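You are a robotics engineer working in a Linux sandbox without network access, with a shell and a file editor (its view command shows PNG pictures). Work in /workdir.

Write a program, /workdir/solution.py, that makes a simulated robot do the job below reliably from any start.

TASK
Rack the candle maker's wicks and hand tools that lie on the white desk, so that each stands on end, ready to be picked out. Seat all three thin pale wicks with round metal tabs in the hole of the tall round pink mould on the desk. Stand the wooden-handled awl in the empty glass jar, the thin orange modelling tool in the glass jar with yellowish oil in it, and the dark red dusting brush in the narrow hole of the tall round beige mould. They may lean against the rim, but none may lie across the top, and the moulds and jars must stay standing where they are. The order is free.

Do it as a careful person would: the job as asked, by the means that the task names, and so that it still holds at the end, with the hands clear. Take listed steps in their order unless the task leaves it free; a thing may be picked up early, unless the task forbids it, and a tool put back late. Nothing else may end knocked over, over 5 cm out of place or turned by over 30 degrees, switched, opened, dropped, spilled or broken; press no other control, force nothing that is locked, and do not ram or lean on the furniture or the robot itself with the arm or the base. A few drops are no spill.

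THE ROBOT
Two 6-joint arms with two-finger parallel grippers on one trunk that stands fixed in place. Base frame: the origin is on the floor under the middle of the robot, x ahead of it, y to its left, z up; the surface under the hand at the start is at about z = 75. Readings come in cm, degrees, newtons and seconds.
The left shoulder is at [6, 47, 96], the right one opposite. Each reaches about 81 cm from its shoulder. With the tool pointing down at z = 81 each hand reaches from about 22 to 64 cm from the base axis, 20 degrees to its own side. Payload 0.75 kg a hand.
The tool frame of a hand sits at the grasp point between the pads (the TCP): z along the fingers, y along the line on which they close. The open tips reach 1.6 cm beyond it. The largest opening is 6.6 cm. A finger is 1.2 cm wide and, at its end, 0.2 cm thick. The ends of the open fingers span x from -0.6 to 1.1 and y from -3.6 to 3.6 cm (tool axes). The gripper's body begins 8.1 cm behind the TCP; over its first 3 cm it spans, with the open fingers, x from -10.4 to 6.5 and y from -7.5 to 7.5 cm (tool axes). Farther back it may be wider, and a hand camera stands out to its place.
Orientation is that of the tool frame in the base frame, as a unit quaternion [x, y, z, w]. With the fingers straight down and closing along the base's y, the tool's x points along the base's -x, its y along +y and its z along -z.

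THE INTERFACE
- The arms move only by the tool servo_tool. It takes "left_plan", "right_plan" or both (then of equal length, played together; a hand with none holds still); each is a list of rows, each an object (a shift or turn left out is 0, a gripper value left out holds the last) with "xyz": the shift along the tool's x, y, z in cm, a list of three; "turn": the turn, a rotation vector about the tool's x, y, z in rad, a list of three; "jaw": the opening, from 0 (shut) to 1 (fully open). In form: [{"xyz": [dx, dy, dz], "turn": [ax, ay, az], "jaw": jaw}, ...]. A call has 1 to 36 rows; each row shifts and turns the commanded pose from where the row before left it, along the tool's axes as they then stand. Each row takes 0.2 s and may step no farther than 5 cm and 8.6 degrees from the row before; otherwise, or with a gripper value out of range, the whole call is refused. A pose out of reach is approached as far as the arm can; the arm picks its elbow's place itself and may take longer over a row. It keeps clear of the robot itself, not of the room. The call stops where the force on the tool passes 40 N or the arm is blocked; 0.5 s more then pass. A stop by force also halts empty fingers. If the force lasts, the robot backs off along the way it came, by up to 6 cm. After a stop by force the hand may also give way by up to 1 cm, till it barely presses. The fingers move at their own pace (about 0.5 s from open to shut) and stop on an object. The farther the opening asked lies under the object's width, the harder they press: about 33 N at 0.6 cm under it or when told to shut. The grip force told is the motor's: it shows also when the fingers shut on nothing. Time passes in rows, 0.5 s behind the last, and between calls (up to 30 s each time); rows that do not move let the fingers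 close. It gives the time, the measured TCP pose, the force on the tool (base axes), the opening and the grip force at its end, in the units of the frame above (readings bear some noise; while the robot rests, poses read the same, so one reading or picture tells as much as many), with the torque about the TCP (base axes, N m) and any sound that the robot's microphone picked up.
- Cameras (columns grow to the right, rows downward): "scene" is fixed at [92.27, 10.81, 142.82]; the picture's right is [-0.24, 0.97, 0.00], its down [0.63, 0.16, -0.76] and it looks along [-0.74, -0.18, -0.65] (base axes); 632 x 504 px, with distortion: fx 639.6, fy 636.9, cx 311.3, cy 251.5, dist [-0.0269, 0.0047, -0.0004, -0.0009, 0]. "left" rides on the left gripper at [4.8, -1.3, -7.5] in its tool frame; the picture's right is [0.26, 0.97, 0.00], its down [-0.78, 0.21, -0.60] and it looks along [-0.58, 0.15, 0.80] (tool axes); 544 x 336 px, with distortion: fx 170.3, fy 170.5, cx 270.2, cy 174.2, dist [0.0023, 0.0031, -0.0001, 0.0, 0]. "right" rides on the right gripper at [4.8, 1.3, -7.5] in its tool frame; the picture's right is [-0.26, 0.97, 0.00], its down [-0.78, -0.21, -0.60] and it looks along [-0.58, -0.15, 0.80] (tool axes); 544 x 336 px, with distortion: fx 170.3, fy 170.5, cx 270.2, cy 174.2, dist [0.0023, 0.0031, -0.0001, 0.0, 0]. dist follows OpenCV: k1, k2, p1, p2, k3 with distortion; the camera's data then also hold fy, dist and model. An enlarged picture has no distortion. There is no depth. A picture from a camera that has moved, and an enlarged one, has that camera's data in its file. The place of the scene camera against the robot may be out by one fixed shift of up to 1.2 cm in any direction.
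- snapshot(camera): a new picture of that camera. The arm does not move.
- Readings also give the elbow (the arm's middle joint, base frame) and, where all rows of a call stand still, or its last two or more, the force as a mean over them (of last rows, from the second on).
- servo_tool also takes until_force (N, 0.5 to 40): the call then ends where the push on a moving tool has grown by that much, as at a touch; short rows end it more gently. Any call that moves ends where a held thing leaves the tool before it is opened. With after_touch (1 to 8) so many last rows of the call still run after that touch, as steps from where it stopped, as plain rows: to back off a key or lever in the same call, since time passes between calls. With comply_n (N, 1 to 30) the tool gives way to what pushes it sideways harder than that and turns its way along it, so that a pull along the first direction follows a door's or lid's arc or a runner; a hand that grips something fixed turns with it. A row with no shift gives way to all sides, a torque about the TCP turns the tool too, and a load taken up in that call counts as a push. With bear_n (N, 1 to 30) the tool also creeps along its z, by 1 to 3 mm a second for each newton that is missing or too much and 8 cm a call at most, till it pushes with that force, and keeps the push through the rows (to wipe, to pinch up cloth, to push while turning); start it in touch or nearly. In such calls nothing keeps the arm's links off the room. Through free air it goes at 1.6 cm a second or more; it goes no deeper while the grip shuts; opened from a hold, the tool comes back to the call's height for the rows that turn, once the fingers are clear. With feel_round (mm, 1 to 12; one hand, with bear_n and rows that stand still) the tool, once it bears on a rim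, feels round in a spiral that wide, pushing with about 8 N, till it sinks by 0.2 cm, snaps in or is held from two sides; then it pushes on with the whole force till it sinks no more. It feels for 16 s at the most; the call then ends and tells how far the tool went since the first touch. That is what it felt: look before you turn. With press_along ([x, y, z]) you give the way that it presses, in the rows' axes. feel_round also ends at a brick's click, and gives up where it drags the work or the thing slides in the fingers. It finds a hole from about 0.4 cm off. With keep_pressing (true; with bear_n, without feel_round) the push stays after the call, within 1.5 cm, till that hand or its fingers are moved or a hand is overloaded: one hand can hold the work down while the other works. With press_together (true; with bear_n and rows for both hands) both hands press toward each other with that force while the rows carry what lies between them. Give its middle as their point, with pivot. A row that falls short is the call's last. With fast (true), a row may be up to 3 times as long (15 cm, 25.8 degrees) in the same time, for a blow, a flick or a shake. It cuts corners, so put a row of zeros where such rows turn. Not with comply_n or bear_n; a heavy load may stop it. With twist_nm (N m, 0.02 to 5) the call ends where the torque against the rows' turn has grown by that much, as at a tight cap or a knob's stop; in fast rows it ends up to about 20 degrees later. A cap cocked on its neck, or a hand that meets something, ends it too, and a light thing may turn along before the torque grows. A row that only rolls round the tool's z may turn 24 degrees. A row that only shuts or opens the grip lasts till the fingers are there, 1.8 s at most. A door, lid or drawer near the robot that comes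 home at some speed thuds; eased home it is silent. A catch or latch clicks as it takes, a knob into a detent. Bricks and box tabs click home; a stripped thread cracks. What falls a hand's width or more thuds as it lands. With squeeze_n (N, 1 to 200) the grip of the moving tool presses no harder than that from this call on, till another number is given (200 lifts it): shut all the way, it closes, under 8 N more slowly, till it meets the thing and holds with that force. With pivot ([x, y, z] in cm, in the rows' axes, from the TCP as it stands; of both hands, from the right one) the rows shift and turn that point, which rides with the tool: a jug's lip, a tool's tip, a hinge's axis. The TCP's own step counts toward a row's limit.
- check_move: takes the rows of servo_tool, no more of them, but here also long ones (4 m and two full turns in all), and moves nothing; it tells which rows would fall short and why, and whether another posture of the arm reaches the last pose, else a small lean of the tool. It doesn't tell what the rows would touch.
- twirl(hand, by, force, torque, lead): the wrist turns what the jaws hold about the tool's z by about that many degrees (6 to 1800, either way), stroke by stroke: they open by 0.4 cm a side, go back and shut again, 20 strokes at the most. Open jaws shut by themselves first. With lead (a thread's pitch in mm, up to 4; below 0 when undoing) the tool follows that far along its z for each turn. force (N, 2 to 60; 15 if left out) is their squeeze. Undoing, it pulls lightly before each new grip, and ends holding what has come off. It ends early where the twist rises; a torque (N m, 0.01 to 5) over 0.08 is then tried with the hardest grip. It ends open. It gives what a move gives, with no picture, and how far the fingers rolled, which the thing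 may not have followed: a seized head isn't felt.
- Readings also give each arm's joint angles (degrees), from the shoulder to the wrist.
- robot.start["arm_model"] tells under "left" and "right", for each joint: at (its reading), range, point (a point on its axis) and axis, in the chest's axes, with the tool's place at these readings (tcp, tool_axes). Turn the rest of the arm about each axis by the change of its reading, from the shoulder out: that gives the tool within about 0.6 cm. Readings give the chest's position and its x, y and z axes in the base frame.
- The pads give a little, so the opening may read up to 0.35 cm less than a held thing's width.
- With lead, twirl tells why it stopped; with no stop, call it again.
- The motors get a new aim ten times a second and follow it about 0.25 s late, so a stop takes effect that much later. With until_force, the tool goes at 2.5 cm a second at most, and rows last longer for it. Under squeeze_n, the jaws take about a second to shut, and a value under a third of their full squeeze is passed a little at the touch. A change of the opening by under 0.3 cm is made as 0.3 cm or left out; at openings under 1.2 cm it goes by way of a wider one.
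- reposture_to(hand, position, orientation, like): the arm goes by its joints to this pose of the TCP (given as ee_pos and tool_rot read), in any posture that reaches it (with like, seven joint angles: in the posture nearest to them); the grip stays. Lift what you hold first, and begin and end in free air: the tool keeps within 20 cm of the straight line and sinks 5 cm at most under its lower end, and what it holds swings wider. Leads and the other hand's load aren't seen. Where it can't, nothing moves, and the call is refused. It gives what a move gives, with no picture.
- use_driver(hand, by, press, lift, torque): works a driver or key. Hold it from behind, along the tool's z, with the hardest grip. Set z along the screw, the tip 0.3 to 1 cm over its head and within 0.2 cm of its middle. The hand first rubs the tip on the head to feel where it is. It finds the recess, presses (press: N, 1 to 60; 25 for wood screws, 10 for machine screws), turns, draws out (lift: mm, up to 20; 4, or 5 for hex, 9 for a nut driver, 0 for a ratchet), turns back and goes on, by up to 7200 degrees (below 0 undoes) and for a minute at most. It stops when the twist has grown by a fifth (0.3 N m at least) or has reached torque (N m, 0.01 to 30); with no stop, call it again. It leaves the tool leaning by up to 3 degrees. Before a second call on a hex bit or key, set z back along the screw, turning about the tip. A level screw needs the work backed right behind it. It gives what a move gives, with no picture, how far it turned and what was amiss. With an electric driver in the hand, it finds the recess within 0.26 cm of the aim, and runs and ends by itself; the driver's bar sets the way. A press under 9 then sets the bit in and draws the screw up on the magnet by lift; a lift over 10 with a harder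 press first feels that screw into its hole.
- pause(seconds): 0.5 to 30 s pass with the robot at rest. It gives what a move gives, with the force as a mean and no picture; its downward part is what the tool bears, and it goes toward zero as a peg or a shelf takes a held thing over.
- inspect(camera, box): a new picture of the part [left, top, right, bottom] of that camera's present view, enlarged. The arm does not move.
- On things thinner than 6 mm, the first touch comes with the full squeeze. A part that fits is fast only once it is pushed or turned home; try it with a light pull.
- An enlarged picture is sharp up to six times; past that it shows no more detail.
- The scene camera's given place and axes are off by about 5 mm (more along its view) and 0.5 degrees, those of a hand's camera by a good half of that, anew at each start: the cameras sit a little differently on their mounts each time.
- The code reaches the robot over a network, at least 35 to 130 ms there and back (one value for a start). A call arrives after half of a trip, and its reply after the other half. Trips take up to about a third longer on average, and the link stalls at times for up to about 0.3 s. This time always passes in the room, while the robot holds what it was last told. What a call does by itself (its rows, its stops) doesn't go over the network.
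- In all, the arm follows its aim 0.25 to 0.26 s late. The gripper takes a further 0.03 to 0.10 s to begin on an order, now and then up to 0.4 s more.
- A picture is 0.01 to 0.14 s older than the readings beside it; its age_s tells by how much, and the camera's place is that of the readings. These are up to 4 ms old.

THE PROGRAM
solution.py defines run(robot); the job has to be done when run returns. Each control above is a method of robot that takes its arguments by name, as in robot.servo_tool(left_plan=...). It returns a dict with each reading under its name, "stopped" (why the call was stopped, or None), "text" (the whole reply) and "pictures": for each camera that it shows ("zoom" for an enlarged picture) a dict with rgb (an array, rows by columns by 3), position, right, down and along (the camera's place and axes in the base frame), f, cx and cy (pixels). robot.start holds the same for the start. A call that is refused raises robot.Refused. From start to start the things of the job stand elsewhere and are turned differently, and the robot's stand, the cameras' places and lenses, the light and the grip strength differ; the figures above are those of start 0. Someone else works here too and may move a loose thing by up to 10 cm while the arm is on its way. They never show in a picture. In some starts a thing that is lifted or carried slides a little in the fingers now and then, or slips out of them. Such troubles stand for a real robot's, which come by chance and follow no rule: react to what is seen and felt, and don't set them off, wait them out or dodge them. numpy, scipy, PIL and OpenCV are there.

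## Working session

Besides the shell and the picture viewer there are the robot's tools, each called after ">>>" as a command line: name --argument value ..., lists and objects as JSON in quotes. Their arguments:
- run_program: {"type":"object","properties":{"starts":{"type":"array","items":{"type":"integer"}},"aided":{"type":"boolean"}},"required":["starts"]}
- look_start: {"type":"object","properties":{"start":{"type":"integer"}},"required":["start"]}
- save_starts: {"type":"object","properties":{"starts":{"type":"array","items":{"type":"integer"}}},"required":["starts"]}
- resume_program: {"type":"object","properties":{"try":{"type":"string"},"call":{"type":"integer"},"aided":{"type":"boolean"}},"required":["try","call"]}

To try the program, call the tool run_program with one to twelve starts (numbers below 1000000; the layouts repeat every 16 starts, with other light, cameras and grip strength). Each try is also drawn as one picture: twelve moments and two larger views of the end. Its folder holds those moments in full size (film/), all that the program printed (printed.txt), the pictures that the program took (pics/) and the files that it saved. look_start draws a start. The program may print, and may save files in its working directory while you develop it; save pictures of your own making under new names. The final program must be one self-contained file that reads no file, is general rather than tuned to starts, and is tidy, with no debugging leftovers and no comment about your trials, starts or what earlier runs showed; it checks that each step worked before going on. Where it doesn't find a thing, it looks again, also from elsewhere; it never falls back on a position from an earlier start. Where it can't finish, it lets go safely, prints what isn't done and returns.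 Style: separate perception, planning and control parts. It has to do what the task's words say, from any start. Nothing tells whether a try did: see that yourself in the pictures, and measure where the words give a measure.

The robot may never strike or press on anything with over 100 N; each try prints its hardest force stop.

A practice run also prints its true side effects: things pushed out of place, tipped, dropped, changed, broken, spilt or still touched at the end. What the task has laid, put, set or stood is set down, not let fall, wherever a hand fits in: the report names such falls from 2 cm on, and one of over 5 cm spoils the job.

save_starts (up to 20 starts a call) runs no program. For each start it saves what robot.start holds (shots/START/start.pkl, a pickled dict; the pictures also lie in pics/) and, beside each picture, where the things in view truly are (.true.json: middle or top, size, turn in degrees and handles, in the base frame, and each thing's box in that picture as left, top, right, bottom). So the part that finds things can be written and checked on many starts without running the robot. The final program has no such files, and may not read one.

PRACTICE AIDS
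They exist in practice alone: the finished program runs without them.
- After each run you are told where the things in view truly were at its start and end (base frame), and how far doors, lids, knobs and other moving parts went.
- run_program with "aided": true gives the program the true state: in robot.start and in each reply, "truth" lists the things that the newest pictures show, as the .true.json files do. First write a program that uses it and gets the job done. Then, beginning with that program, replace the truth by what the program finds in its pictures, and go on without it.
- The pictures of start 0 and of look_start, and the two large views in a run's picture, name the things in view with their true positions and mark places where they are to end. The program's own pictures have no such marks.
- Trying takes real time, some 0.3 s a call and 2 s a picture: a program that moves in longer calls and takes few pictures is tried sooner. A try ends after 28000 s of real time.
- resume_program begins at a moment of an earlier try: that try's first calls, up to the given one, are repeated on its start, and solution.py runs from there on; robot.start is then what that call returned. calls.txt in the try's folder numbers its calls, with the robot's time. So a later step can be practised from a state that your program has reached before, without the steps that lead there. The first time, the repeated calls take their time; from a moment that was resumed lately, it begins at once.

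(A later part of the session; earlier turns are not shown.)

```bash
cd /workdir && ls && ls runs | tail -15 && cat dev/build.sh && wc -l src/*.py && grep -h "TIGHT" runs/029_*/out.txt | head -40
```

```text
dev
pics
runs
shots
solution.py
src
src_bak1
src_bak2
src_bak3
start0
tmp
027_start30
028_start18
028_start30
029_start100
029_start101
029_start102
029_start105
029_start107
029_start109
029_start112
029_start113
029_start114
029_start115
029_start119
029_start124
cd /workdir; cat src/1_head.py src/2_perception.py src/3_planning.py src/4_control.py src/5_job.py > solution.py
[ "$1" = final ] || cat dev/debug.py >> solution.py
python -c "exec(open('solution.py').read())"
  247 src/1_head.py
  547 src/2_perception.py
  344 src/3_planning.py
  152 src/4_control.py
  373 src/5_job.py
 1663 total
 366 c455   TIGHT left 8.4 0.3 0.3 apart 45.0 held 9.0
 124 c153   TIGHT left -0.1 -0.1 10.0 apart 14.5 held 9.0
 263 c296   TIGHT right 3.3 3.3 9.5 apart 1.7 held 9.0
 680 c1000   TIGHT left 8.4 0.2 0.2 apart 46.3 held 9.0
 684 c1005   TIGHT left 0.2 0.2 8.4 apart 46.3 held 9.0
 180 c200   TIGHT left 2.7 2.7 10.2 apart 31.9 held 0.2
 256 c317   TIGHT left 2.8 2.5 9.5 apart 1.9 held 9.0
```

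```bash
cd /workdir && cat src/1_head.py src/2_perception.py
```

```text
"""Racks a candle maker's wicks and hand tools: each is stood on end in its mould or jar.

Every loose thing is treated as a rod. One hand pinches it off the desk under the eye of its own
camera and turns it upright; the scene camera and the other hand's camera then measure where its
foot is against the mouth of its holder, and it is lowered to the holder's floor and let go.

Parts: things and geometry, perception, planning, control, and the job that ties them together.
Lengths are in cm and in the base frame, angles in radians unless they say otherwise.
"""
import contextlib
import copy
import itertools
from dataclasses import dataclass, field, replace
from typing import NamedTuple

import cv2
import numpy as np
from scipy.spatial.transform import Rotation

# ======================================================================================
# Things and geometry
# ======================================================================================

DEG = np.pi / 180
EX, EY, UP = np.eye(3)
DESK_Z = 75.0
WORK_X, WORK_Y = (19.0, 66.0), (-56.0, 50.0)      # the part of the desk that the hands reach
HANDS = ("left", "right")


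@dataclass(frozen=True)
class HolderKind:
    """A round mould or jar. Heights count from the desk."""
    name: str
    radius: float
    height: float
    hole: float             # radius
    floor: float            # to which a rod is lowered
    colour: tuple           # redness and yellowness against the white desk; of a jar, its content's
    glass: bool = False


@dataclass(frozen=True)
class RodKind:
    """A long thing. Distances count from its foot, the end that goes into the holder."""
    name: str
    count: int
    holder: HolderKind
    profile: tuple          # (distance, radius) from foot to head
    colour: tuple
    body: tuple             # the stretch that has that colour
    rest: tuple             # height of foot and head over the desk where it lies
    grips: tuple            # where it may be held, the best first
    opening: float          # of the jaws as they go round it
    release: float          # the same as they let go
    slant: float            # liked best between the fingers and the square to the rod, degrees
    lean: float             # with which it is set down, degrees
    seat: float             # of its foot from the holder's middle, the way that it leans
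    play: float             # the doubt about its foot's place that the hole leaves room for
    tab: float = 0.0        # radius of the disc at its foot
    reversible: bool = False

    @property
    def length(self):
        return self.profile[-1][0]

    @property
    def thickness(self):
        return 2 * self.radius(self.grips[0])

    def radius(self, distance):
        return np.interp(distance, *zip(*self.profile))


PINK_MOULD = HolderKind("pink mould", radius=3.4, height=6.0, hole=2.0, floor=2.1, colour=(0.88, -0.37))
BEIGE_MOULD = HolderKind("beige mould", radius=3.5, height=6.0, hole=1.5, floor=3.4, colour=(0.04, 0.1))
EMPTY_JAR = HolderKind("empty jar", radius=3.1, height=6.8, hole=2.85, floor=0.7, colour=(), glass=True)
OIL_JAR = replace(EMPTY_JAR, name="jar with oil", colour=(0.1, 0.36))
HOLDER_KINDS = (PINK_MOULD, BEIGE_MOULD, OIL_JAR, EMPTY_JAR)

WICK = RodKind(
    "wick", 3, PINK_MOULD, profile=((0, 0.1), (10, 0.1)),
    colour=(0.04, 0.13), body=(0.4, 10), rest=(0.58, 0.08), grips=(7.8, 7.0),
    opening=1.5, release=0.8, slant=5, lean=0, seat=0.65, play=0.27, tab=0.58)
MODELLING_TOOL = RodKind(
    "modelling tool", 1, OIL_JAR,
    profile=((0, 0.05), (1.2, 0.35), (2.6, 0.17), (3.3, 0.17), (3.35, 0.28), (5, 0.45),
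             (12.2, 0.45), (13.85, 0.28), (13.9, 0.17), (14.6, 0.17), (16, 0.35), (17.2, 0.05)),
    colour=(0.37, 0.88), body=(3.35, 13.85), rest=(0.45, 0.45), grips=(10.2, 9.4, 11.0),
    opening=2.4, release=2.4, slant=20, lean=27, seat=-1.6, play=0.7, reversible=True)
AWL = RodKind(
    "awl", 1, EMPTY_JAR,
    profile=((0, 0.03), (5.1, 0.12), (5.15, 0.35), (5.95, 0.37), (6, 0.45), (9, 0.72), (13, 0.8),
             (13.8, 0.45)),
    colour=(0.27, 0.49), body=(6, 13.8), rest=(0.65, 0.8), grips=(10.6, 11.6, 9.6),
    opening=3.2, release=3.2, slant=20, lean=27, seat=-1.6, play=0.8)
BRUSH = RodKind(
    "brush", 1, BEIGE_MOULD,
    profile=((0, 0.27), (8, 0.53), (11.5, 0.48), (13.6, 0.55), (14.8, 0.68), (16.2, 0.2)),
    colour=(0.56, -0.05), body=(0, 11.5), rest=(0.45, 0.68), grips=(8.6, 9.8, 7.4, 11),
    opening=2.6, release=2.6, slant=20, lean=15, seat=-0.2, play=0.35)
ROD_KINDS = (WICK, MODELLING_TOOL, AWL, BRUSH)


def unit(v):
    return v / np.maximum(np.linalg.norm(v, axis=-1, keepdims=True), 1e-9)


def level(v):
    """The horizontal part of a vector."""
    return v * [1.0, 1.0, 0.0]


def heading(azimuth, elevation=0.0):
    azimuth, elevation = np.broadcast_arrays(azimuth, elevation)
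    flat = np.cos(elevation)
    return np.stack([flat * np.cos(azimuth), flat * np.sin(azimuth), np.sin(elevation)], -1)


def turn(axis, angle):
    """Rotation matrices about unit axes."""
    return Rotation.from_rotvec(np.asarray(angle)[..., None] * axis).as_matrix()


def turn_between(a, b):
    """The least rotation that takes the unit vector a to b."""
    normal = np.cross(a, b)
    return turn(unit(normal), np.arctan2(np.linalg.norm(normal, axis=-1), np.sum(a * b, -1)))


def segment_distance(points, a, b):
    share = np.clip(np.sum((points - a) * (b - a), -1) / np.sum((b - a) ** 2, -1), 0, 1)
    return np.linalg.norm(points - a - share[..., None] * (b - a), axis=-1)


def combinations(*choices):
    """One array for each list of choices; together they run through all combinations."""
    return np.array(np.meshgrid(*choices, indexing="ij"), float).reshape(len(choices), -1)


class Pose(NamedTuple):
    """Place and axes of a hand's tool frame; it may also hold a whole batch of them."""
    pos: np.ndarray
    rot: np.ndarray

    def shifted(self, by):
        return Pose(self.pos + by, self.rot)

    def pick(self, index):
        return Pose(self.pos[index], self.rot[index])


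@dataclass(eq=False)
class Rod:
    """A long thing in space; it may also hold a whole batch of places for it."""
    kind: RodKind
    foot: np.ndarray
    axis: np.ndarray
    score: float = 0.0

    def at(self, distance):
        if np.ndim(distance):
            return self.foot[..., None, :] + distance[:, None] * self.axis[..., None, :]
        return self.foot + distance * self.axis

    @property
    def head(self):
        return self.at(self.kind.length)

    @property
    def middle(self):
        """Of its body."""
        return self.at(np.mean(self.kind.body))

    def shifted(self, by):
        return replace(self, foot=self.foot + by)

    def reversed(self):
        return replace(self, foot=self.head, axis=-self.axis)

    def in_tool(self, pose):
        return Rod(self.kind, (self.foot - pose.pos) @ pose.rot, self.axis @ pose.rot)

    def in_base(self, pose):
        return Rod(self.kind, pose.pos + pose.rot @ self.foot, pose.rot @ self.axis)


def lying_rod(kind, middle, direction):
    """The rod as it rests on the desk, with its head that way from the middle of its body."""
    along = unit(level(direction))
    foot = level(middle) - np.mean(kind.body) * along + (DESK_Z + kind.rest[0]) * UP
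    return Rod(kind, foot, unit(kind.length * along + (kind.rest[1] - kind.rest[0]) * UP))


@dataclass(eq=False)
class Holder:
    """A mould or jar in its place. Its score is 0 while it is only remembered, not seen."""
    kind: HolderKind
    mouth: np.ndarray
    score: float = 0.0
    axis: np.ndarray = field(default_factory=UP.copy)

    def at(self, height):
        return self.mouth + np.multiply.outer(np.subtract(height, self.kind.height), UP)

    def shifted(self, by):
        return replace(self, mouth=self.mouth + by)


@dataclass
class Desk:
    """What is known of the things. Racked rods are kept relative to their holder's mouth."""
    holders: dict = field(default_factory=dict)
    lying: list = field(default_factory=list)
    racked: list = field(default_factory=list)
    blanks: list = field(default_factory=list)      # places where a close look found no rod

    def standing(self):
        return [rod.shifted(self.holders[rod.kind.holder].mouth) for rod in self.racked
                if rod.kind.holder in self.holders]

    def mates(self, kind):
        return [rod for rod in self.racked if rod.kind is kind]

    def missing(self, kind):
        return kind.count - len(self.mates(kind))

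    def wanted(self):
        """The kinds of rods that aren't all racked yet."""
        return list(filter(self.missing, ROD_KINDS))

    def shift(self, by):
        for holder in self.holders.values():
            holder.mouth = holder.mouth + by
        for rod in self.lying:
            rod.foot = rod.foot + by


class Setback(Exception):
    """A step did not work out; the job takes a new look at the desk and tries again."""


class Surprise(Setback):
    """A thing is not where it was seen, which is no fault of the way the arm came to it."""



# ======================================================================================
# Perception
# ======================================================================================

PLAN_DETAIL = 14.0          # pixels per cm in a plan of the desk
SURE_ROD, SURE_HOLDER = 0.45, 0.72          # the least scores of things that count as seen
CLEAR_ROD = 0.7             # the same for a lying rod of a kind that was thought to be racked
DESK_SPOTS = combinations(np.arange(*WORK_X, 1.5), np.arange(*WORK_Y, 1.5), (DESK_Z,)).T


def ramp(value, zero, one):
    return np.clip((value - zero) / (one - zero), 0, 1)


def blurred(layer, sigma):
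    return cv2.GaussianBlur(layer, (0, 0), sigma) if sigma else layer


class View:
    """A picture, the pinhole camera that took it, and the layers that things are sought in.

    Tint is the logarithm of the white desk's colour. Where the picture shows nothing, it is black."""

    def __init__(self, rgb, place, matrix, tint):
        self.rgb, self.place, self.matrix, self.tint = rgb, place, matrix, tint
        self.blur = 0.0
        self.free = np.ones(rgb.shape[:2], np.float32)      # 0 where the picture is accounted for
        self._layers = {}

    @classmethod
    def of(cls, picture, tint=None):
        lens = np.array([[picture["f"], 0, picture["cx"]], [0, picture["f"], picture["cy"]], [0, 0, 1]])
        axes = np.array([picture["right"], picture["down"], picture["along"]])
        view = cls(np.asarray(picture["rgb"], np.float32), np.array(picture["position"], float), lens @ axes, tint)
        if tint is None:
            colours = np.log(view.sample(view.rgb, DESK_SPOTS[None])[0] + 8)
            whiteness = colours.min(1)
            view.tint = np.median(colours[whiteness > np.sort(whiteness)[-20] - 0.4], 0)
        return view

    def but(self, **changes):
        """The same picture with another camera, blur or mask."""
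        view = copy.copy(self)
        vars(view).update(changes)
        return view

    def without(self, rods):
        """The same picture with the rods masked, so that they are not taken for others."""
        free = self.free.copy()
        for rod in rods:
            side = (rod.kind.thickness / 2 + 0.15) * unit(np.cross(rod.axis, rod.foot - self.place))
            head = rod.head + 0.5 * rod.axis
            corners = np.array([rod.foot - side, rod.foot + side, head + side, head - side])
            cv2.fillConvexPoly(free, np.int32(self.project(corners).round()), 0.0)
        return self.but(free=free)

    @property
    def size(self):
        return np.array(self.rgb.shape[1::-1])

    def project(self, points):
        rays = (points - self.place).reshape(-1, 3) @ self.matrix.T
        return (rays[:, :2] / np.maximum(rays[:, 2:], 0.5)).reshape(*points.shape[:-1], 2)

    def cast(self, pixels, z):
        """Where the rays through the pixels reach the height z."""
        rays = np.insert(np.asarray(pixels, float), 2, 1, axis=-1) @ np.linalg.inv(self.matrix).T
        return self.place + rays * (z - self.place[2]) / rays[..., 2:]

    def sample(self, layer, points):
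        pixels = self.project(points).astype(np.float32).reshape(len(points), -1, 2)
        return cv2.remap(layer, pixels, None, cv2.INTER_LINEAR).reshape(points.shape[:-1] + layer.shape[2:])

    def layer(self, make, *arguments):
        """What make draws from this picture, blurred; each is worked out once."""
        sharp, soft = ((make, arguments, blur) for blur in (0.0, self.blur))
        if sharp not in self._layers:
            self._layers[sharp] = make(self.but(blur=0.0), *arguments).astype(np.float32)
        if soft not in self._layers:
            self._layers[soft] = blurred(self._layers[sharp], self.blur)
        return self._layers[soft]

    def outline(self, lines):
        """How well edges run along the pieces of lines given by their points: 1 at best, 0 by chance."""
        across, down = np.moveaxis(unit(np.diff(self.project(lines), axis=-2)), -1, 0)
        edge = self.sample(self.layer(edges), (lines[..., 1:, :] + lines[..., :-1, :]) / 2)
        return edge[..., 0] * (down ** 2 - across ** 2) - 2 * edge[..., 1] * across * down


def tones(view):
    """Brightness, redness and yellowness against the desk, as logarithms."""
    red, green, blue = np.moveaxis(np.log(blurred(view.rgb, 0.7) + 8) - view.tint, -1, 0)
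    bright = np.maximum(red, green)
    return np.dstack([bright - np.percentile(bright[::4, ::4], 92), red - green, green - blue])


def edges(view):
    """Edges as vectors up to 1 long, at twice the angle of their normal, so that their sign drops out."""
    weighted = view.layer(tones) * np.float32([1.0, 1.0, 1.5])
    dx, dy = (cv2.Sobel(weighted, -1, *order, scale=1 / 8) for order in ((1, 0), (0, 1)))
    xx, yy, xy = (blurred(product.sum(2), 0.8) for product in (dx * dx, dy * dy, dx * dy))
    return np.dstack([xx - yy, 2 * xy]) / (np.sqrt(xx + yy) * (np.sqrt(xx + yy) + 0.015) + 1e-9)[..., None]


def shown(view):
    """0 on the black robot and where there is no picture."""
    bright, red, _ = np.moveaxis(view.layer(tones), -1, 0)
    return ramp(bright + 2 * np.maximum(red - 0.15, 0), -1.1, -0.8)


def likeness(view, colour):
    """1 where the picture has the colour. A pale one differs so little from the desk that it is given
    a gentle slope, on which only the contrast to the surroundings counts."""
    bright, red, yellow = np.moveaxis(view.layer(tones), -1, 0)
    strength = np.dot(colour, colour)
    if strength < 0.05:
        return 4 * np.exp(-5 * np.sqrt((red - colour[0]) ** 2 + (yellow - colour[1]) ** 2
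                                       + (0.2 * np.minimum(bright + 0.4, 0)) ** 2))
    along = (red * colour[0] + yellow * colour[1]) / strength
    aside = np.abs(red * colour[1] - yellow * colour[0]) / strength
    return ramp(along, 0.5, 0.75) * ramp(along, 1.55, 1.3) * ramp(aside, 0.3, 0.15)


def plan_view(tiles, low, high):
< truncated lines 372-497 >
...+ y * EY), (reach, reach), (0.15, 0.15))


def peaks(layer, spacing, most):
    """Rows and columns of the highest local maxima."""
    tops = np.argwhere((layer > 0) & (layer >= cv2.dilate(layer, np.ones((spacing, spacing), np.uint8))))
    return tops[np.argsort(-layer[tuple(tops.T)])[:most]]


def on_desk(points):
    return np.all((points[..., :2] > (WORK_X[0], WORK_Y[0])) & (points[..., :2] < (WORK_X[1], WORK_Y[1])), -1)


def seek_holders(plan, kind, known):
    """Likely places of a holder of that shape in a plan of the desk: the known ones, and where
    edges form a ring as wide as its mouth."""
    scale = (plan.place[2] - DESK_Z) / (plan.place[2] - DESK_Z - kind.height) * PLAN_DETAIL
    radius = scale * ((kind.hole + kind.radius) / 2 if kind.glass else kind.hole)
    down, across = np.indices((2 * int(radius) + 17,) * 2) - (int(radius) + 8)
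    distance = np.hypot(across, down) + 1e-6
    ring = np.exp(-((distance - radius) / 3) ** 2) / distance ** 2
    edge = plan.layer(edges)
    votes = (cv2.filter2D(edge[..., 0], -1, ring * (across ** 2 - down ** 2))
             + cv2.filter2D(edge[..., 1], -1, ring * 2 * across * down))
    mouths = plan.cast(peaks(votes, 15, 80)[:, ::-1], DESK_Z + kind.height)
    mouths = mouths[on_desk(mouths)]
    if len(mouths):
        mouths = mouths[np.argsort(-holder_scores(plan.but(blur=1.5), Holder(kind, mouths)))[:8]]
    return [fit_holder(plan, Holder(kind, mouth), 0.6) for mouth in [*known, *mouths]]


def find_holders(plan, desk):
    """The holders in a plan of the desk. One that is still where it was is taken on less evidence."""
    found = {}
    for kind in HOLDER_KINDS:
        known = [desk.holders[kind].mouth] if kind in desk.holders else []
        best = SURE_HOLDER
        for holder in seek_holders(plan, kind, known):
            score = holder.score + sum(0.2 * (np.linalg.norm(holder.mouth - mouth) < 1) for mouth in known)
            free = all(np.linalg.norm(holder.mouth - other.mouth) > 5.5
                       for other in found.values() if other.kind is not kind)
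            if score > best and free:
                found[kind], best = holder, score
    return found


def tab_shade(view, rod):
    """From -1 to 1, how much darker than the desk round it the foot of a lying rod is."""
    side = np.cross(UP, rod.axis)[None]
    tab = arc(rod.foot[None], side, UP[None], 0.6 * rod.kind.tab, np.arange(0, 360, 30))
    round_it = arc(rod.foot[None], side, -rod.axis[None], 3 * rod.kind.tab, np.arange(-30, 211, 20))
    tab, round_it = (view.sample(view.layer(tones), points)[..., 0] for points in (tab, round_it))
    return np.tanh((np.percentile(round_it, 35) - tab.mean()) / 0.15)


def desk_share(view, rod):
    """How much of what is beside a lying rod looks like the white desk."""
    aside = (rod.kind.thickness / 2 + 0.8) * np.cross(UP, rod.axis)
    spots = rod.at(np.linspace(0, rod.kind.length, 12)) + np.array([[aside], [-aside]])
    bright, red, yellow = view.sample(view.layer(tones), spots).T
    return np.mean((bright > -0.6) & (np.hypot(red, yellow) < 0.13))


def seek_rods(plan, kind):
    """Likely places of a rod of that kind in a plan of the desk, starting from thin streaks of its colour."""
    width = int(PLAN_DETAIL * (2 * kind.thickness + 0.3)) | 1
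    thin = cv2.morphologyEx(plan.layer(likeness, kind.colour), cv2.MORPH_TOPHAT, np.ones((width, width), np.uint8))
    seeds = peaks(blurred(np.minimum(thin, 1), max(width / 8, 1.5)) - 0.2, 15, 1000)
    seeds = plan.cast(seeds[:, ::-1], DESK_Z + np.mean(kind.rest))
    directions = heading(np.arange(0, 360, 2 if kind.tab else 4) * DEG)
    leads = []
    for seed in seeds[on_desk(seeds)][:100 * kind.count]:
        scores = rod_scores(plan, lying_rod(kind, seed, directions))
        forth = directions[scores.argmax()]
        back = directions[np.argmax(scores + (directions @ forth < -0.9))]
        leads.append((scores.max(), seed, (forth, back)))
    rods = []
    for _, seed, ways in sorted(leads, key=lambda lead: -lead[0]):
        if len(rods) < kind.count + 4 and all(segment_distance(seed, rod.foot, rod.head) > 0.6 for rod in rods):
            ways = [fit_lying(plan, lying_rod(kind, seed, way), (5, 0.6), 3 * DEG) for way in ways]
            rod = max(ways, key=lambda way: way.score + 0.5 * tab_shade(plan, way))
            if all(np.linalg.norm(rod.middle - other.middle) > 1 for other in rods):
                rods.append(rod)
    return rods


def rod_distance(rod, foot, head):
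    """How far most of the rod's body is from the line between the two points."""
    return np.median(segment_distance(rod.at(np.linspace(*rod.kind.body, 7)), foot, head))


def clearest(rods, desk, spacing):
    """Of all that was taken for lying rods the clearest: one in each place, and no more than there can be."""
    kept = []
    for rod in sorted(rods, key=lambda each: -each.score):
        most = rod.kind.count if rod.score > CLEAR_ROD else desk.missing(rod.kind)
        if (sum(other.kind is rod.kind for other in kept) < most
                and all(rod_distance(rod, other.foot, other.head) > spacing for other in kept)):
            kept.append(rod)
    return kept


def find_rods(plan, desk):
    """The rods that lie in a plan of the desk, leaving out those that stand in the holders."""
    def in_plan(points):
        return plan.cast(plan.project(np.array(points)), DESK_Z + 0.4)

    found = []
    for rod in (rod for kind in ROD_KINDS for rod in seek_rods(plan, kind)):
        rod.score -= 0.15 * sum(np.linalg.norm(rod.middle - blank) < 4 for blank in desk.blanks)
        taken = [rod_distance(rod, *in_plan([other.foot, other.head])) < 2.0 for other in desk.standing()]
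        for holder in desk.holders.values():
            taken.append(segment_distance(holder.at(0), rod.foot, rod.head) < holder.kind.radius - 0.7)
            if holder.kind is rod.kind.holder and desk.mates(rod.kind):
                taken.append(segment_distance(in_plan(holder.mouth), rod.foot, rod.head) < holder.kind.hole + 0.5)
        if rod.score > SURE_ROD and desk_share(plan, rod) > 0.3 and not any(taken):
            found.append(rod)
    return clearest(found, desk, 1.0)


def sight_holder(view, holder, reach, step):
    """Where the holder seems to be to a camera that is turned against its readings. Reach and step
    count aside, up, round the line of sight and, if given, along it."""
    sight = holder.mouth - view.place
    side = unit(np.cross(UP, sight))

    def vary(aside, up, roll, farther=0.0):
        swing = turn(up * side + aside * np.cross(side, unit(sight)) + roll * sight, 1 / np.linalg.norm(sight))
        mouth = view.place + swing @ sight + farther * (swing @ unit(sight))
        return Holder(holder.kind, mouth, axis=swing @ holder.axis)

    return best_fit(view.but(blur=1.0), holder_scores, vary, reach, step, rounds=2)


def pin(view, seen, holder):
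    """The view with its camera moved so that the seen holder comes to where that is thought to be.
    Whatever it shows near the holder is then right relative to it."""
    back = turn_between(seen.axis, UP)
    return view.but(place=holder.mouth + back @ (view.place - seen.mouth), matrix=view.matrix @ back.T)


def across_sight(view, rod):
    """Two directions square to the line of sight to the rod: across the rod and along it."""
    side = unit(np.cross(rod.axis, rod.middle - view.place))
    return side, unit(np.cross(rod.middle - view.place, side))


def fit_held(view, rod, reach):
    """The rod in the air as the view shows it, at the distance where it is thought to be."""
    side, up = across_sight(view, rod)
    centre = np.mean(rod.kind.body)
    fine = 1.0 if rod.kind.tab else 2.0

    def vary(ahead, aside, angle, nod):
        axis = unit(rod.axis + angle * side + nod * np.cross(side, rod.axis))
        return Rod(rod.kind, rod.middle + ahead * up + aside * side - centre * axis, axis)

    return best_fit(view, rod_scores, vary, (max(reach, 2.0), reach, (5 + 3 * reach) * DEG, 4 * DEG),
                    (0.3, 0.12 * fine, 1.5 * DEG * fine, 4 * DEG))


class Sighting(NamedTuple):
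    eye: np.ndarray
    rod: Rod
    marks: list             # distance from the foot, and doubts across and along the rod


def sight_rod(view, rod, reach, roll):
    """What a pinned view, whose camera may be rolled by that much, shows of a rod in the air, or
    None. If need be, it is sought farther off."""
    for wider in (1, 1.8):
        seen = fit_held(view, rod, wider * reach)
        if seen.score > SURE_ROD:
            return Sighting(view.place, seen, [(at, 0.08 + roll * (at + 2), 0.3 + 0.03 * at) for at in rod.kind.body])
    return None


def sight_tab(view, rod):
    """What a pinned view shows of the tab of a rod that is close over its holder, or None. The
    stems are all alike, but those that stand in the holder show no tab."""
    side, up = across_sight(view, rod)
    seen = best_fit(view, tab_scores, lambda a, b: rod.shifted(a * side + b * up), (2.0, 1.6), (0.1, 0.1))
    return Sighting(view.place, seen, [(0.0, 0.12, 0.18)]) if seen.score > SURE_ROD else None


def fuse(sightings, expected):
    """The rod that best explains what pinned views show of it, by least squares on its foot and
    head. Also gives how far its foot may be off: without bounds, if the views disagree."""
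    length = expected.kind.length
    rows, values = [], []

    def claim(direction, shares, rod, doubt):
        rows.append(np.outer(shares, direction).ravel() / doubt)
        values.append(rows[-1] @ np.r_[rod.foot, rod.head])

    for direction, doubt in ((EX, 2.5), (EY, 2.5), (UP, 1.0)):
        claim(direction, (0.3, 0.7), expected, doubt)
        claim(direction, (-1, 1), expected, 4 * DEG * length)
    claim(expected.axis, (-1, 1), expected, 0.02)
    for eye, rod, marks in sightings:
        side = unit(np.cross(rod.axis, rod.foot - eye))
        for distance, across, along in marks:
            shares = (1 - distance / length, distance / length)
            claim(side, shares, rod, across)
            claim(unit(np.cross(side, rod.at(distance) - eye)), shares, rod, along)
    rows, values = np.array(rows), np.array(values)
    spread = np.linalg.inv(rows.T @ rows)
    foot, head = np.split(spread @ rows.T @ values, 2)
    misfit = np.sum((rows @ np.r_[foot, head] - values) ** 2) / (len(rows) - 6)
    doubt = np.sqrt(np.linalg.eigvalsh(spread[:2, :2])[-1]) if misfit < 2.2 else np.inf
    return Rod(expected.kind, foot, unit(head - foot), misfit), doubt


def find_standing(views, kind, holder, known, most):
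    """The rods, so many at most, that pinned views show standing in the holder. Any beyond the known
    ones has to show well in several; where the views leave it open, a known one keeps its place."""
    depth, hole = holder.kind.height - holder.kind.floor, holder.kind.hole

    def within(radius, x, y):
        return (x * EX + y * EY) * radius / np.maximum(np.hypot(x, y), radius)

    def vary(foot_x, foot_y, neck_x, neck_y):
        foot = within(hole - 1.5 * kind.tab, foot_x, foot_y) - depth * UP
        return Rod(kind, holder.mouth + foot, unit(within(hole + 0.2, neck_x, neck_y) - foot))

    def each_view(all_views, rods):
        return np.array([rod_scores(view, rods, depth - 0.2) for view in all_views])

    def scores(all_views, rods):
        strays = [np.linalg.norm(rods.head - holder.mouth - rod.head, axis=-1) for rod in known]
        bonus = 0.1 * ramp(np.min(strays, 0, initial=np.inf), 1.5, 0.5)
        return np.sqrt(np.maximum(each_view(all_views, rods), 0.1)).mean(0) ** 2 + bonus

    found = []
    reach = np.array([hole - 1.5 * kind.tab] * 2 + [hole] * 2)
    while len(found) < most:
        rest = [view.without(found) for view in views]
        rod = best_fit(rest, scores, vary, reach, reach / [4, 4, 11, 11], 2)
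        showings = np.sum(each_view(rest, Rod(kind, rod.foot[None], rod.axis[None])) > SURE_ROD)
        if showings < (1 if len(found) < len(known) and rod.score > SURE_ROD else 2):
            break
        found.append(rod)
    return found


class Eyes:
    """Takes enlarged pictures with the three cameras."""

    def __init__(self, robot):
        self.robot = robot
        self.scene = View.of(robot.start["pictures"]["scene"])

    def _whole(self, camera):
        return self.scene if camera == "scene" else View.of(self.robot.snapshot(camera=camera)["pictures"][camera])

    def _part(self, camera, whole, low, high):
        reply = self.robot.inspect(camera=camera, box=[int(edge) for edge in (*low, *high)])
        return View.of(reply["pictures"]["zoom"], whole.tint).but(place=whole.place)

    def look(self, camera, points, margin):
        """A view of the points with a margin round them, as far as the camera takes them in."""
        whole = self._whole(camera)
        pixels = whole.project(np.array(points)[:, None] + margin * np.r_[np.eye(3), -np.eye(3)]).reshape(-1, 2)
        low = np.clip(pixels.min(0), 0, whole.size - 40)
        return self._part(camera, whole, low, np.clip(pixels.max(0), low + 40, whole.size))

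    def plan(self, camera):
        """A plan of the desk; of a hand's camera, the part under it."""
        whole = self._whole(camera)
        spots = DESK_SPOTS
        if camera != "scene":
            spots = spots[np.linalg.norm(level(spots - whole.place), axis=1) < 32]
        tile = whole.size / 3
        stride = (whole.size - tile) / 3
        pixels = np.r_[whole.project(spots), [whole.size / 2]]
        pixels = pixels[np.all((pixels >= 0) & (pixels < whole.size), 1)]
        corners = stride * np.unique(np.clip(np.round((pixels - tile / 2) / stride), 0, 3).astype(int), axis=0)
        tiles = [self._part(camera, whole, corner, corner + tile) for corner in corners]
        return plan_view(tiles, spots.min(0)[:2] - 6, spots.max(0)[:2] + 6)

    def lying(self, hand, rod, reach):
        """The lying rod as the hand's camera shows it, or None."""
        view = self.look(hand, [rod.foot, rod.head], reach + 0.5).but(blur=0.7)
        seen = fit_lying(view, rod, (reach, reach))
        return seen if seen.score > SURE_ROD else None

    def holder(self, camera, holder, points):
        """A view of the holder and the points, pinned to the holder; None if it doesn't show that.
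        The scene camera has told where the holder is, while a hand's camera has to find it first."""
        seen, roll = holder, 0.3 * DEG
        if camera != "scene":
            wide = self.look(camera, [holder.at(4)], 10.0)
            seen, roll = sight_holder(wide, holder, (6, 6, 7 * DEG), (0.17, 0.17, 3.5 * DEG)), 4 * DEG
        points = np.r_[holder.mouth + 2 * np.array([EX, -EX, EY, -EY]), [holder.at(1.5)], points]
        view = self.look(camera, points + seen.mouth - holder.mouth, 3.0)
        seen = sight_holder(view, seen, (0.6, 0.6, roll, 2.0), (0.12, 0.12, roll / 2, 1.0))
        return pin(view, seen, holder) if seen.score > SURE_HOLDER - 0.22 else None
```

```bash
cd /workdir && sed -n 122,255p src/2_perception.py
```

```text
def plan_view(tiles, low, high):
    """Joins pictures from one place into the view of a camera there that looks straight down at the
    part of the desk between the corners low and high."""
    place = tiles[0].place
    f = PLAN_DETAIL * (place[2] - DESK_Z)
    row, column = PLAN_DETAIL * (place[:2] - low)
    matrix = np.array([[f, 0, column], [0, f, row], [0, 0, 1]]) @ np.array([EY, EX, -UP])
    size = tuple(int(n) for n in PLAN_DETAIL * np.subtract(high, low)[::-1])
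    total = 0
    for tile in tiles:
        across, down = (np.clip(np.minimum(np.arange(n), np.arange(n)[::-1]) - 3, 0, 40) for n in tile.size)
        weight = np.outer(down, across).astype(np.float32)
        total = total + cv2.warpPerspective(np.dstack([tile.rgb * weight[..., None], weight]),
                                            matrix @ np.linalg.inv(tile.matrix), size)
    return View(total[..., :3] / np.maximum(total[..., 3:], 1e-3), place, matrix, tiles[0].tint)


def arc(middle, first, second, radius, degrees):
    """Points round a batch of middles, from the direction first toward second."""
    angle = np.asarray(degrees)[:, None] * DEG
    return middle[:, None] + radius * (np.cos(angle) * first[:, None] + np.sin(angle) * second[:, None])


def rod_scores(view, rods, sunk=0.0):
    """How well each of a batch of rods shows in the view, but for a length that is sunk in a holder.

    Its body must stand out by its colour and stop at its ends, and the rest must show its outline."""
    kind = rods.kind
    side = np.cross(rods.axis, unit(rods.foot - view.place))
    side, sine = unit(side), max(np.linalg.norm(side, axis=-1).mean(), 0.4)

    def beside(distances, offsets):
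        return rods.at(distances)[:, None] + np.asarray(offsets)[..., None] * side[:, None, None]

    start, end = max(kind.body[0], sunk), kind.body[1]
    near_ends = np.r_[start + 0.2, start + 0.5, end - 0.5, end - 0.2]
    past_ends = np.r_[start, start, end, end] + np.r_[-0.2, -0.6, 0.6, 0.2] / sine ** 2     # seen end-on, they bulge
    distances = np.r_[near_ends, past_ends, np.linspace(start + 1, end - 1, 11)]
    radius = kind.radius(np.clip(distances, start, end))
    strip = beside(distances, [-radius - 0.2, radius + 0.2, 0 * radius, -radius / 2, radius / 2])
    colour = view.sample(view.layer(likeness, kind.colour), strip)
    free = view.sample(view.free, strip[:, 2])
    contrast = free * np.tanh(1.5 * np.maximum(colour[:, 2:].mean(1) - colour[:, :2].max(1), 0))
    if kind.tab:
        # An edge may pass through the pale colour, but only a stem differs from both sides alike.
        left, right, inside = np.moveaxis(view.sample(view.layer(tones), strip[:, :3]) * [0.15, 1, 1], 1, 0)
        contrast *= ramp(np.sum(unit(inside - left) * unit(inside - right), -1), -0.2, 0.3)
        across = view.sample(view.layer(tones), beside(np.zeros(1), kind.tab * np.c_[[-0.65, 0.65, -1.6, 1.6]]))
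        rest = view.outline(arc(rods.foot, side, np.cross(side, rods.axis), kind.tab, np.arange(0, 361, 30)))
        rest = rest.mean(1) + 0.5 * np.tanh(4 * np.linalg.norm(across[:, :2] - across[:, 2:], axis=-1).min((1, 2)))
    else:
        bare = np.linspace(*((end, kind.length - 0.3) if end < kind.length else (0.5, start)), 8)
        rest = view.outline(beside(bare, np.outer([-1, 1], kind.radius(bare)))).mean((1, 2))
    covered = 1 - free * view.sample(view.layer(shown), strip[:, 2])
    body = np.maximum(contrast, 0.3 * covered)[:, 8:].mean(1)
    ends = (contrast[:, :4] * free[:, 4:8] - contrast[:, 4:8]).mean(1)
    return body * (0.85 if sunk else 0.7 + 0.3 * rest) + 0.25 * ends


def tab_scores(view, rods):
    """How well each of a batch of upright rods shows its tab, as a grey disc before its red holder."""
    kind = rods.kind
    side = unit(np.cross(rods.axis, rods.foot - view.place))

    def grey(share):
        ring = arc(rods.foot, side, np.cross(side, rods.axis), share * kind.tab, np.arange(0, 360, 15))
        return ramp(view.sample(view.layer(tones), ring)[..., 1] / kind.holder.colour[0], 0.7, 0.15).mean(1)

    return grey(0.4) * grey(0.8) * (1 - grey(1.25))


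def holder_scores(view, holders):
    """How well each of a batch of holders shows in the view, by its outline and its mouth or content."""
    kind, mouth = holders.kind, holders.mouth
    left = unit(np.cross(holders.axis, mouth - view.place))
    far = np.cross(left, holders.axis)
    all_round = np.arange(0, 361, 20)

    def ring(radius, degrees=all_round, middle=mouth):
        return arc(middle, far, left, radius, degrees)

    drops = np.linspace(0.5, 0.8 * kind.height, 6)[:, None] * holders.axis[..., None, None, :]
    flanks = view.outline(ring(kind.radius, (-95, 95))[:, :, None] - drops).mean((1, 2))
    if kind.glass:
        rim = np.mean([view.outline(ring(1.015 * radius)) for radius in (kind.hole, kind.radius)], (0, 2))
        inside = np.hstack([ring(1.5, all_round[1::3], mouth - drop * holders.axis) for drop in (4.2, 5.5)])
        oily = np.median(view.sample(view.layer(tones), inside)[..., 2], 1) > 0.08
        return rim + 0.3 * flanks - 0.4 * (oily != (kind is OIL_JAR))
    hole = 0
    for width in (0.15, 0.35, 0.6):
        inner, outer = (view.sample(view.layer(tones), ring(kind.hole + by, all_round[1:]))[..., 0]
                        for by in (-width, width))
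        hole += np.tanh((outer - inner) / 0.3).mean(1) / 3
    face = ring(0.75 * kind.radius, all_round[1:])
    face = np.minimum(view.sample(view.layer(likeness, kind.colour), face), 1).mean(1)
    return face * (0.9 * hole + 0.2 * flanks)


def best_fit(view, scores, vary, reach, step, rounds=3):
    """The thing that shows best among vary(offsets), on a grid of offsets and then on finer ones.

    Where the picture leaves it open, small offsets are preferred."""
    reach, step, best = np.array(reach, float), np.array(step, float), np.zeros(len(reach))
    pull = 0.02 / reach ** 2
    for _ in range(rounds):
        grid = best + combinations(*(np.arange(-n, n + 1) for n in np.round(reach / step))).T * step
        parts = np.array_split(grid, len(grid) // 2000 + 1)
        values = np.concatenate([scores(view, vary(*part.T[..., None])) for part in parts])
        index = np.argmax(values - grid ** 2 @ pull)
        best, reach, step = grid[index], step, step / 3
    return replace(vary(*best[:, None]), score=values[index])


def fit_lying(view, rod, reach, swing=9 * DEG):
    """The lying rod as the view shows it, within reach (along and across) of where it is thought to be."""
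    along = unit(level(rod.axis))
    across = np.cross(UP, along)
    fine = 1.0 if rod.kind.tab else 2.0

    def vary(ahead, aside, angle):
        return lying_rod(rod.kind, rod.middle + ahead * along + aside * across, along + angle * across)

    return best_fit(view, rod_scores, vary, (*reach, swing), (0.45, 0.12 * fine, 1.5 * DEG * fine))


def fit_holder(view, holder, reach):
    return best_fit(view, holder_scores, lambda x, y: holder.shifted(x * EX + y * EY), (reach, reach), (0.15, 0.15))


def peaks(layer, spacing, most):
    """Rows and columns of the highest local maxima."""
    tops = np.argwhere((layer > 0) & (layer >= cv2.dilate(layer, np.ones((spacing, spacing), np.uint8))))
```

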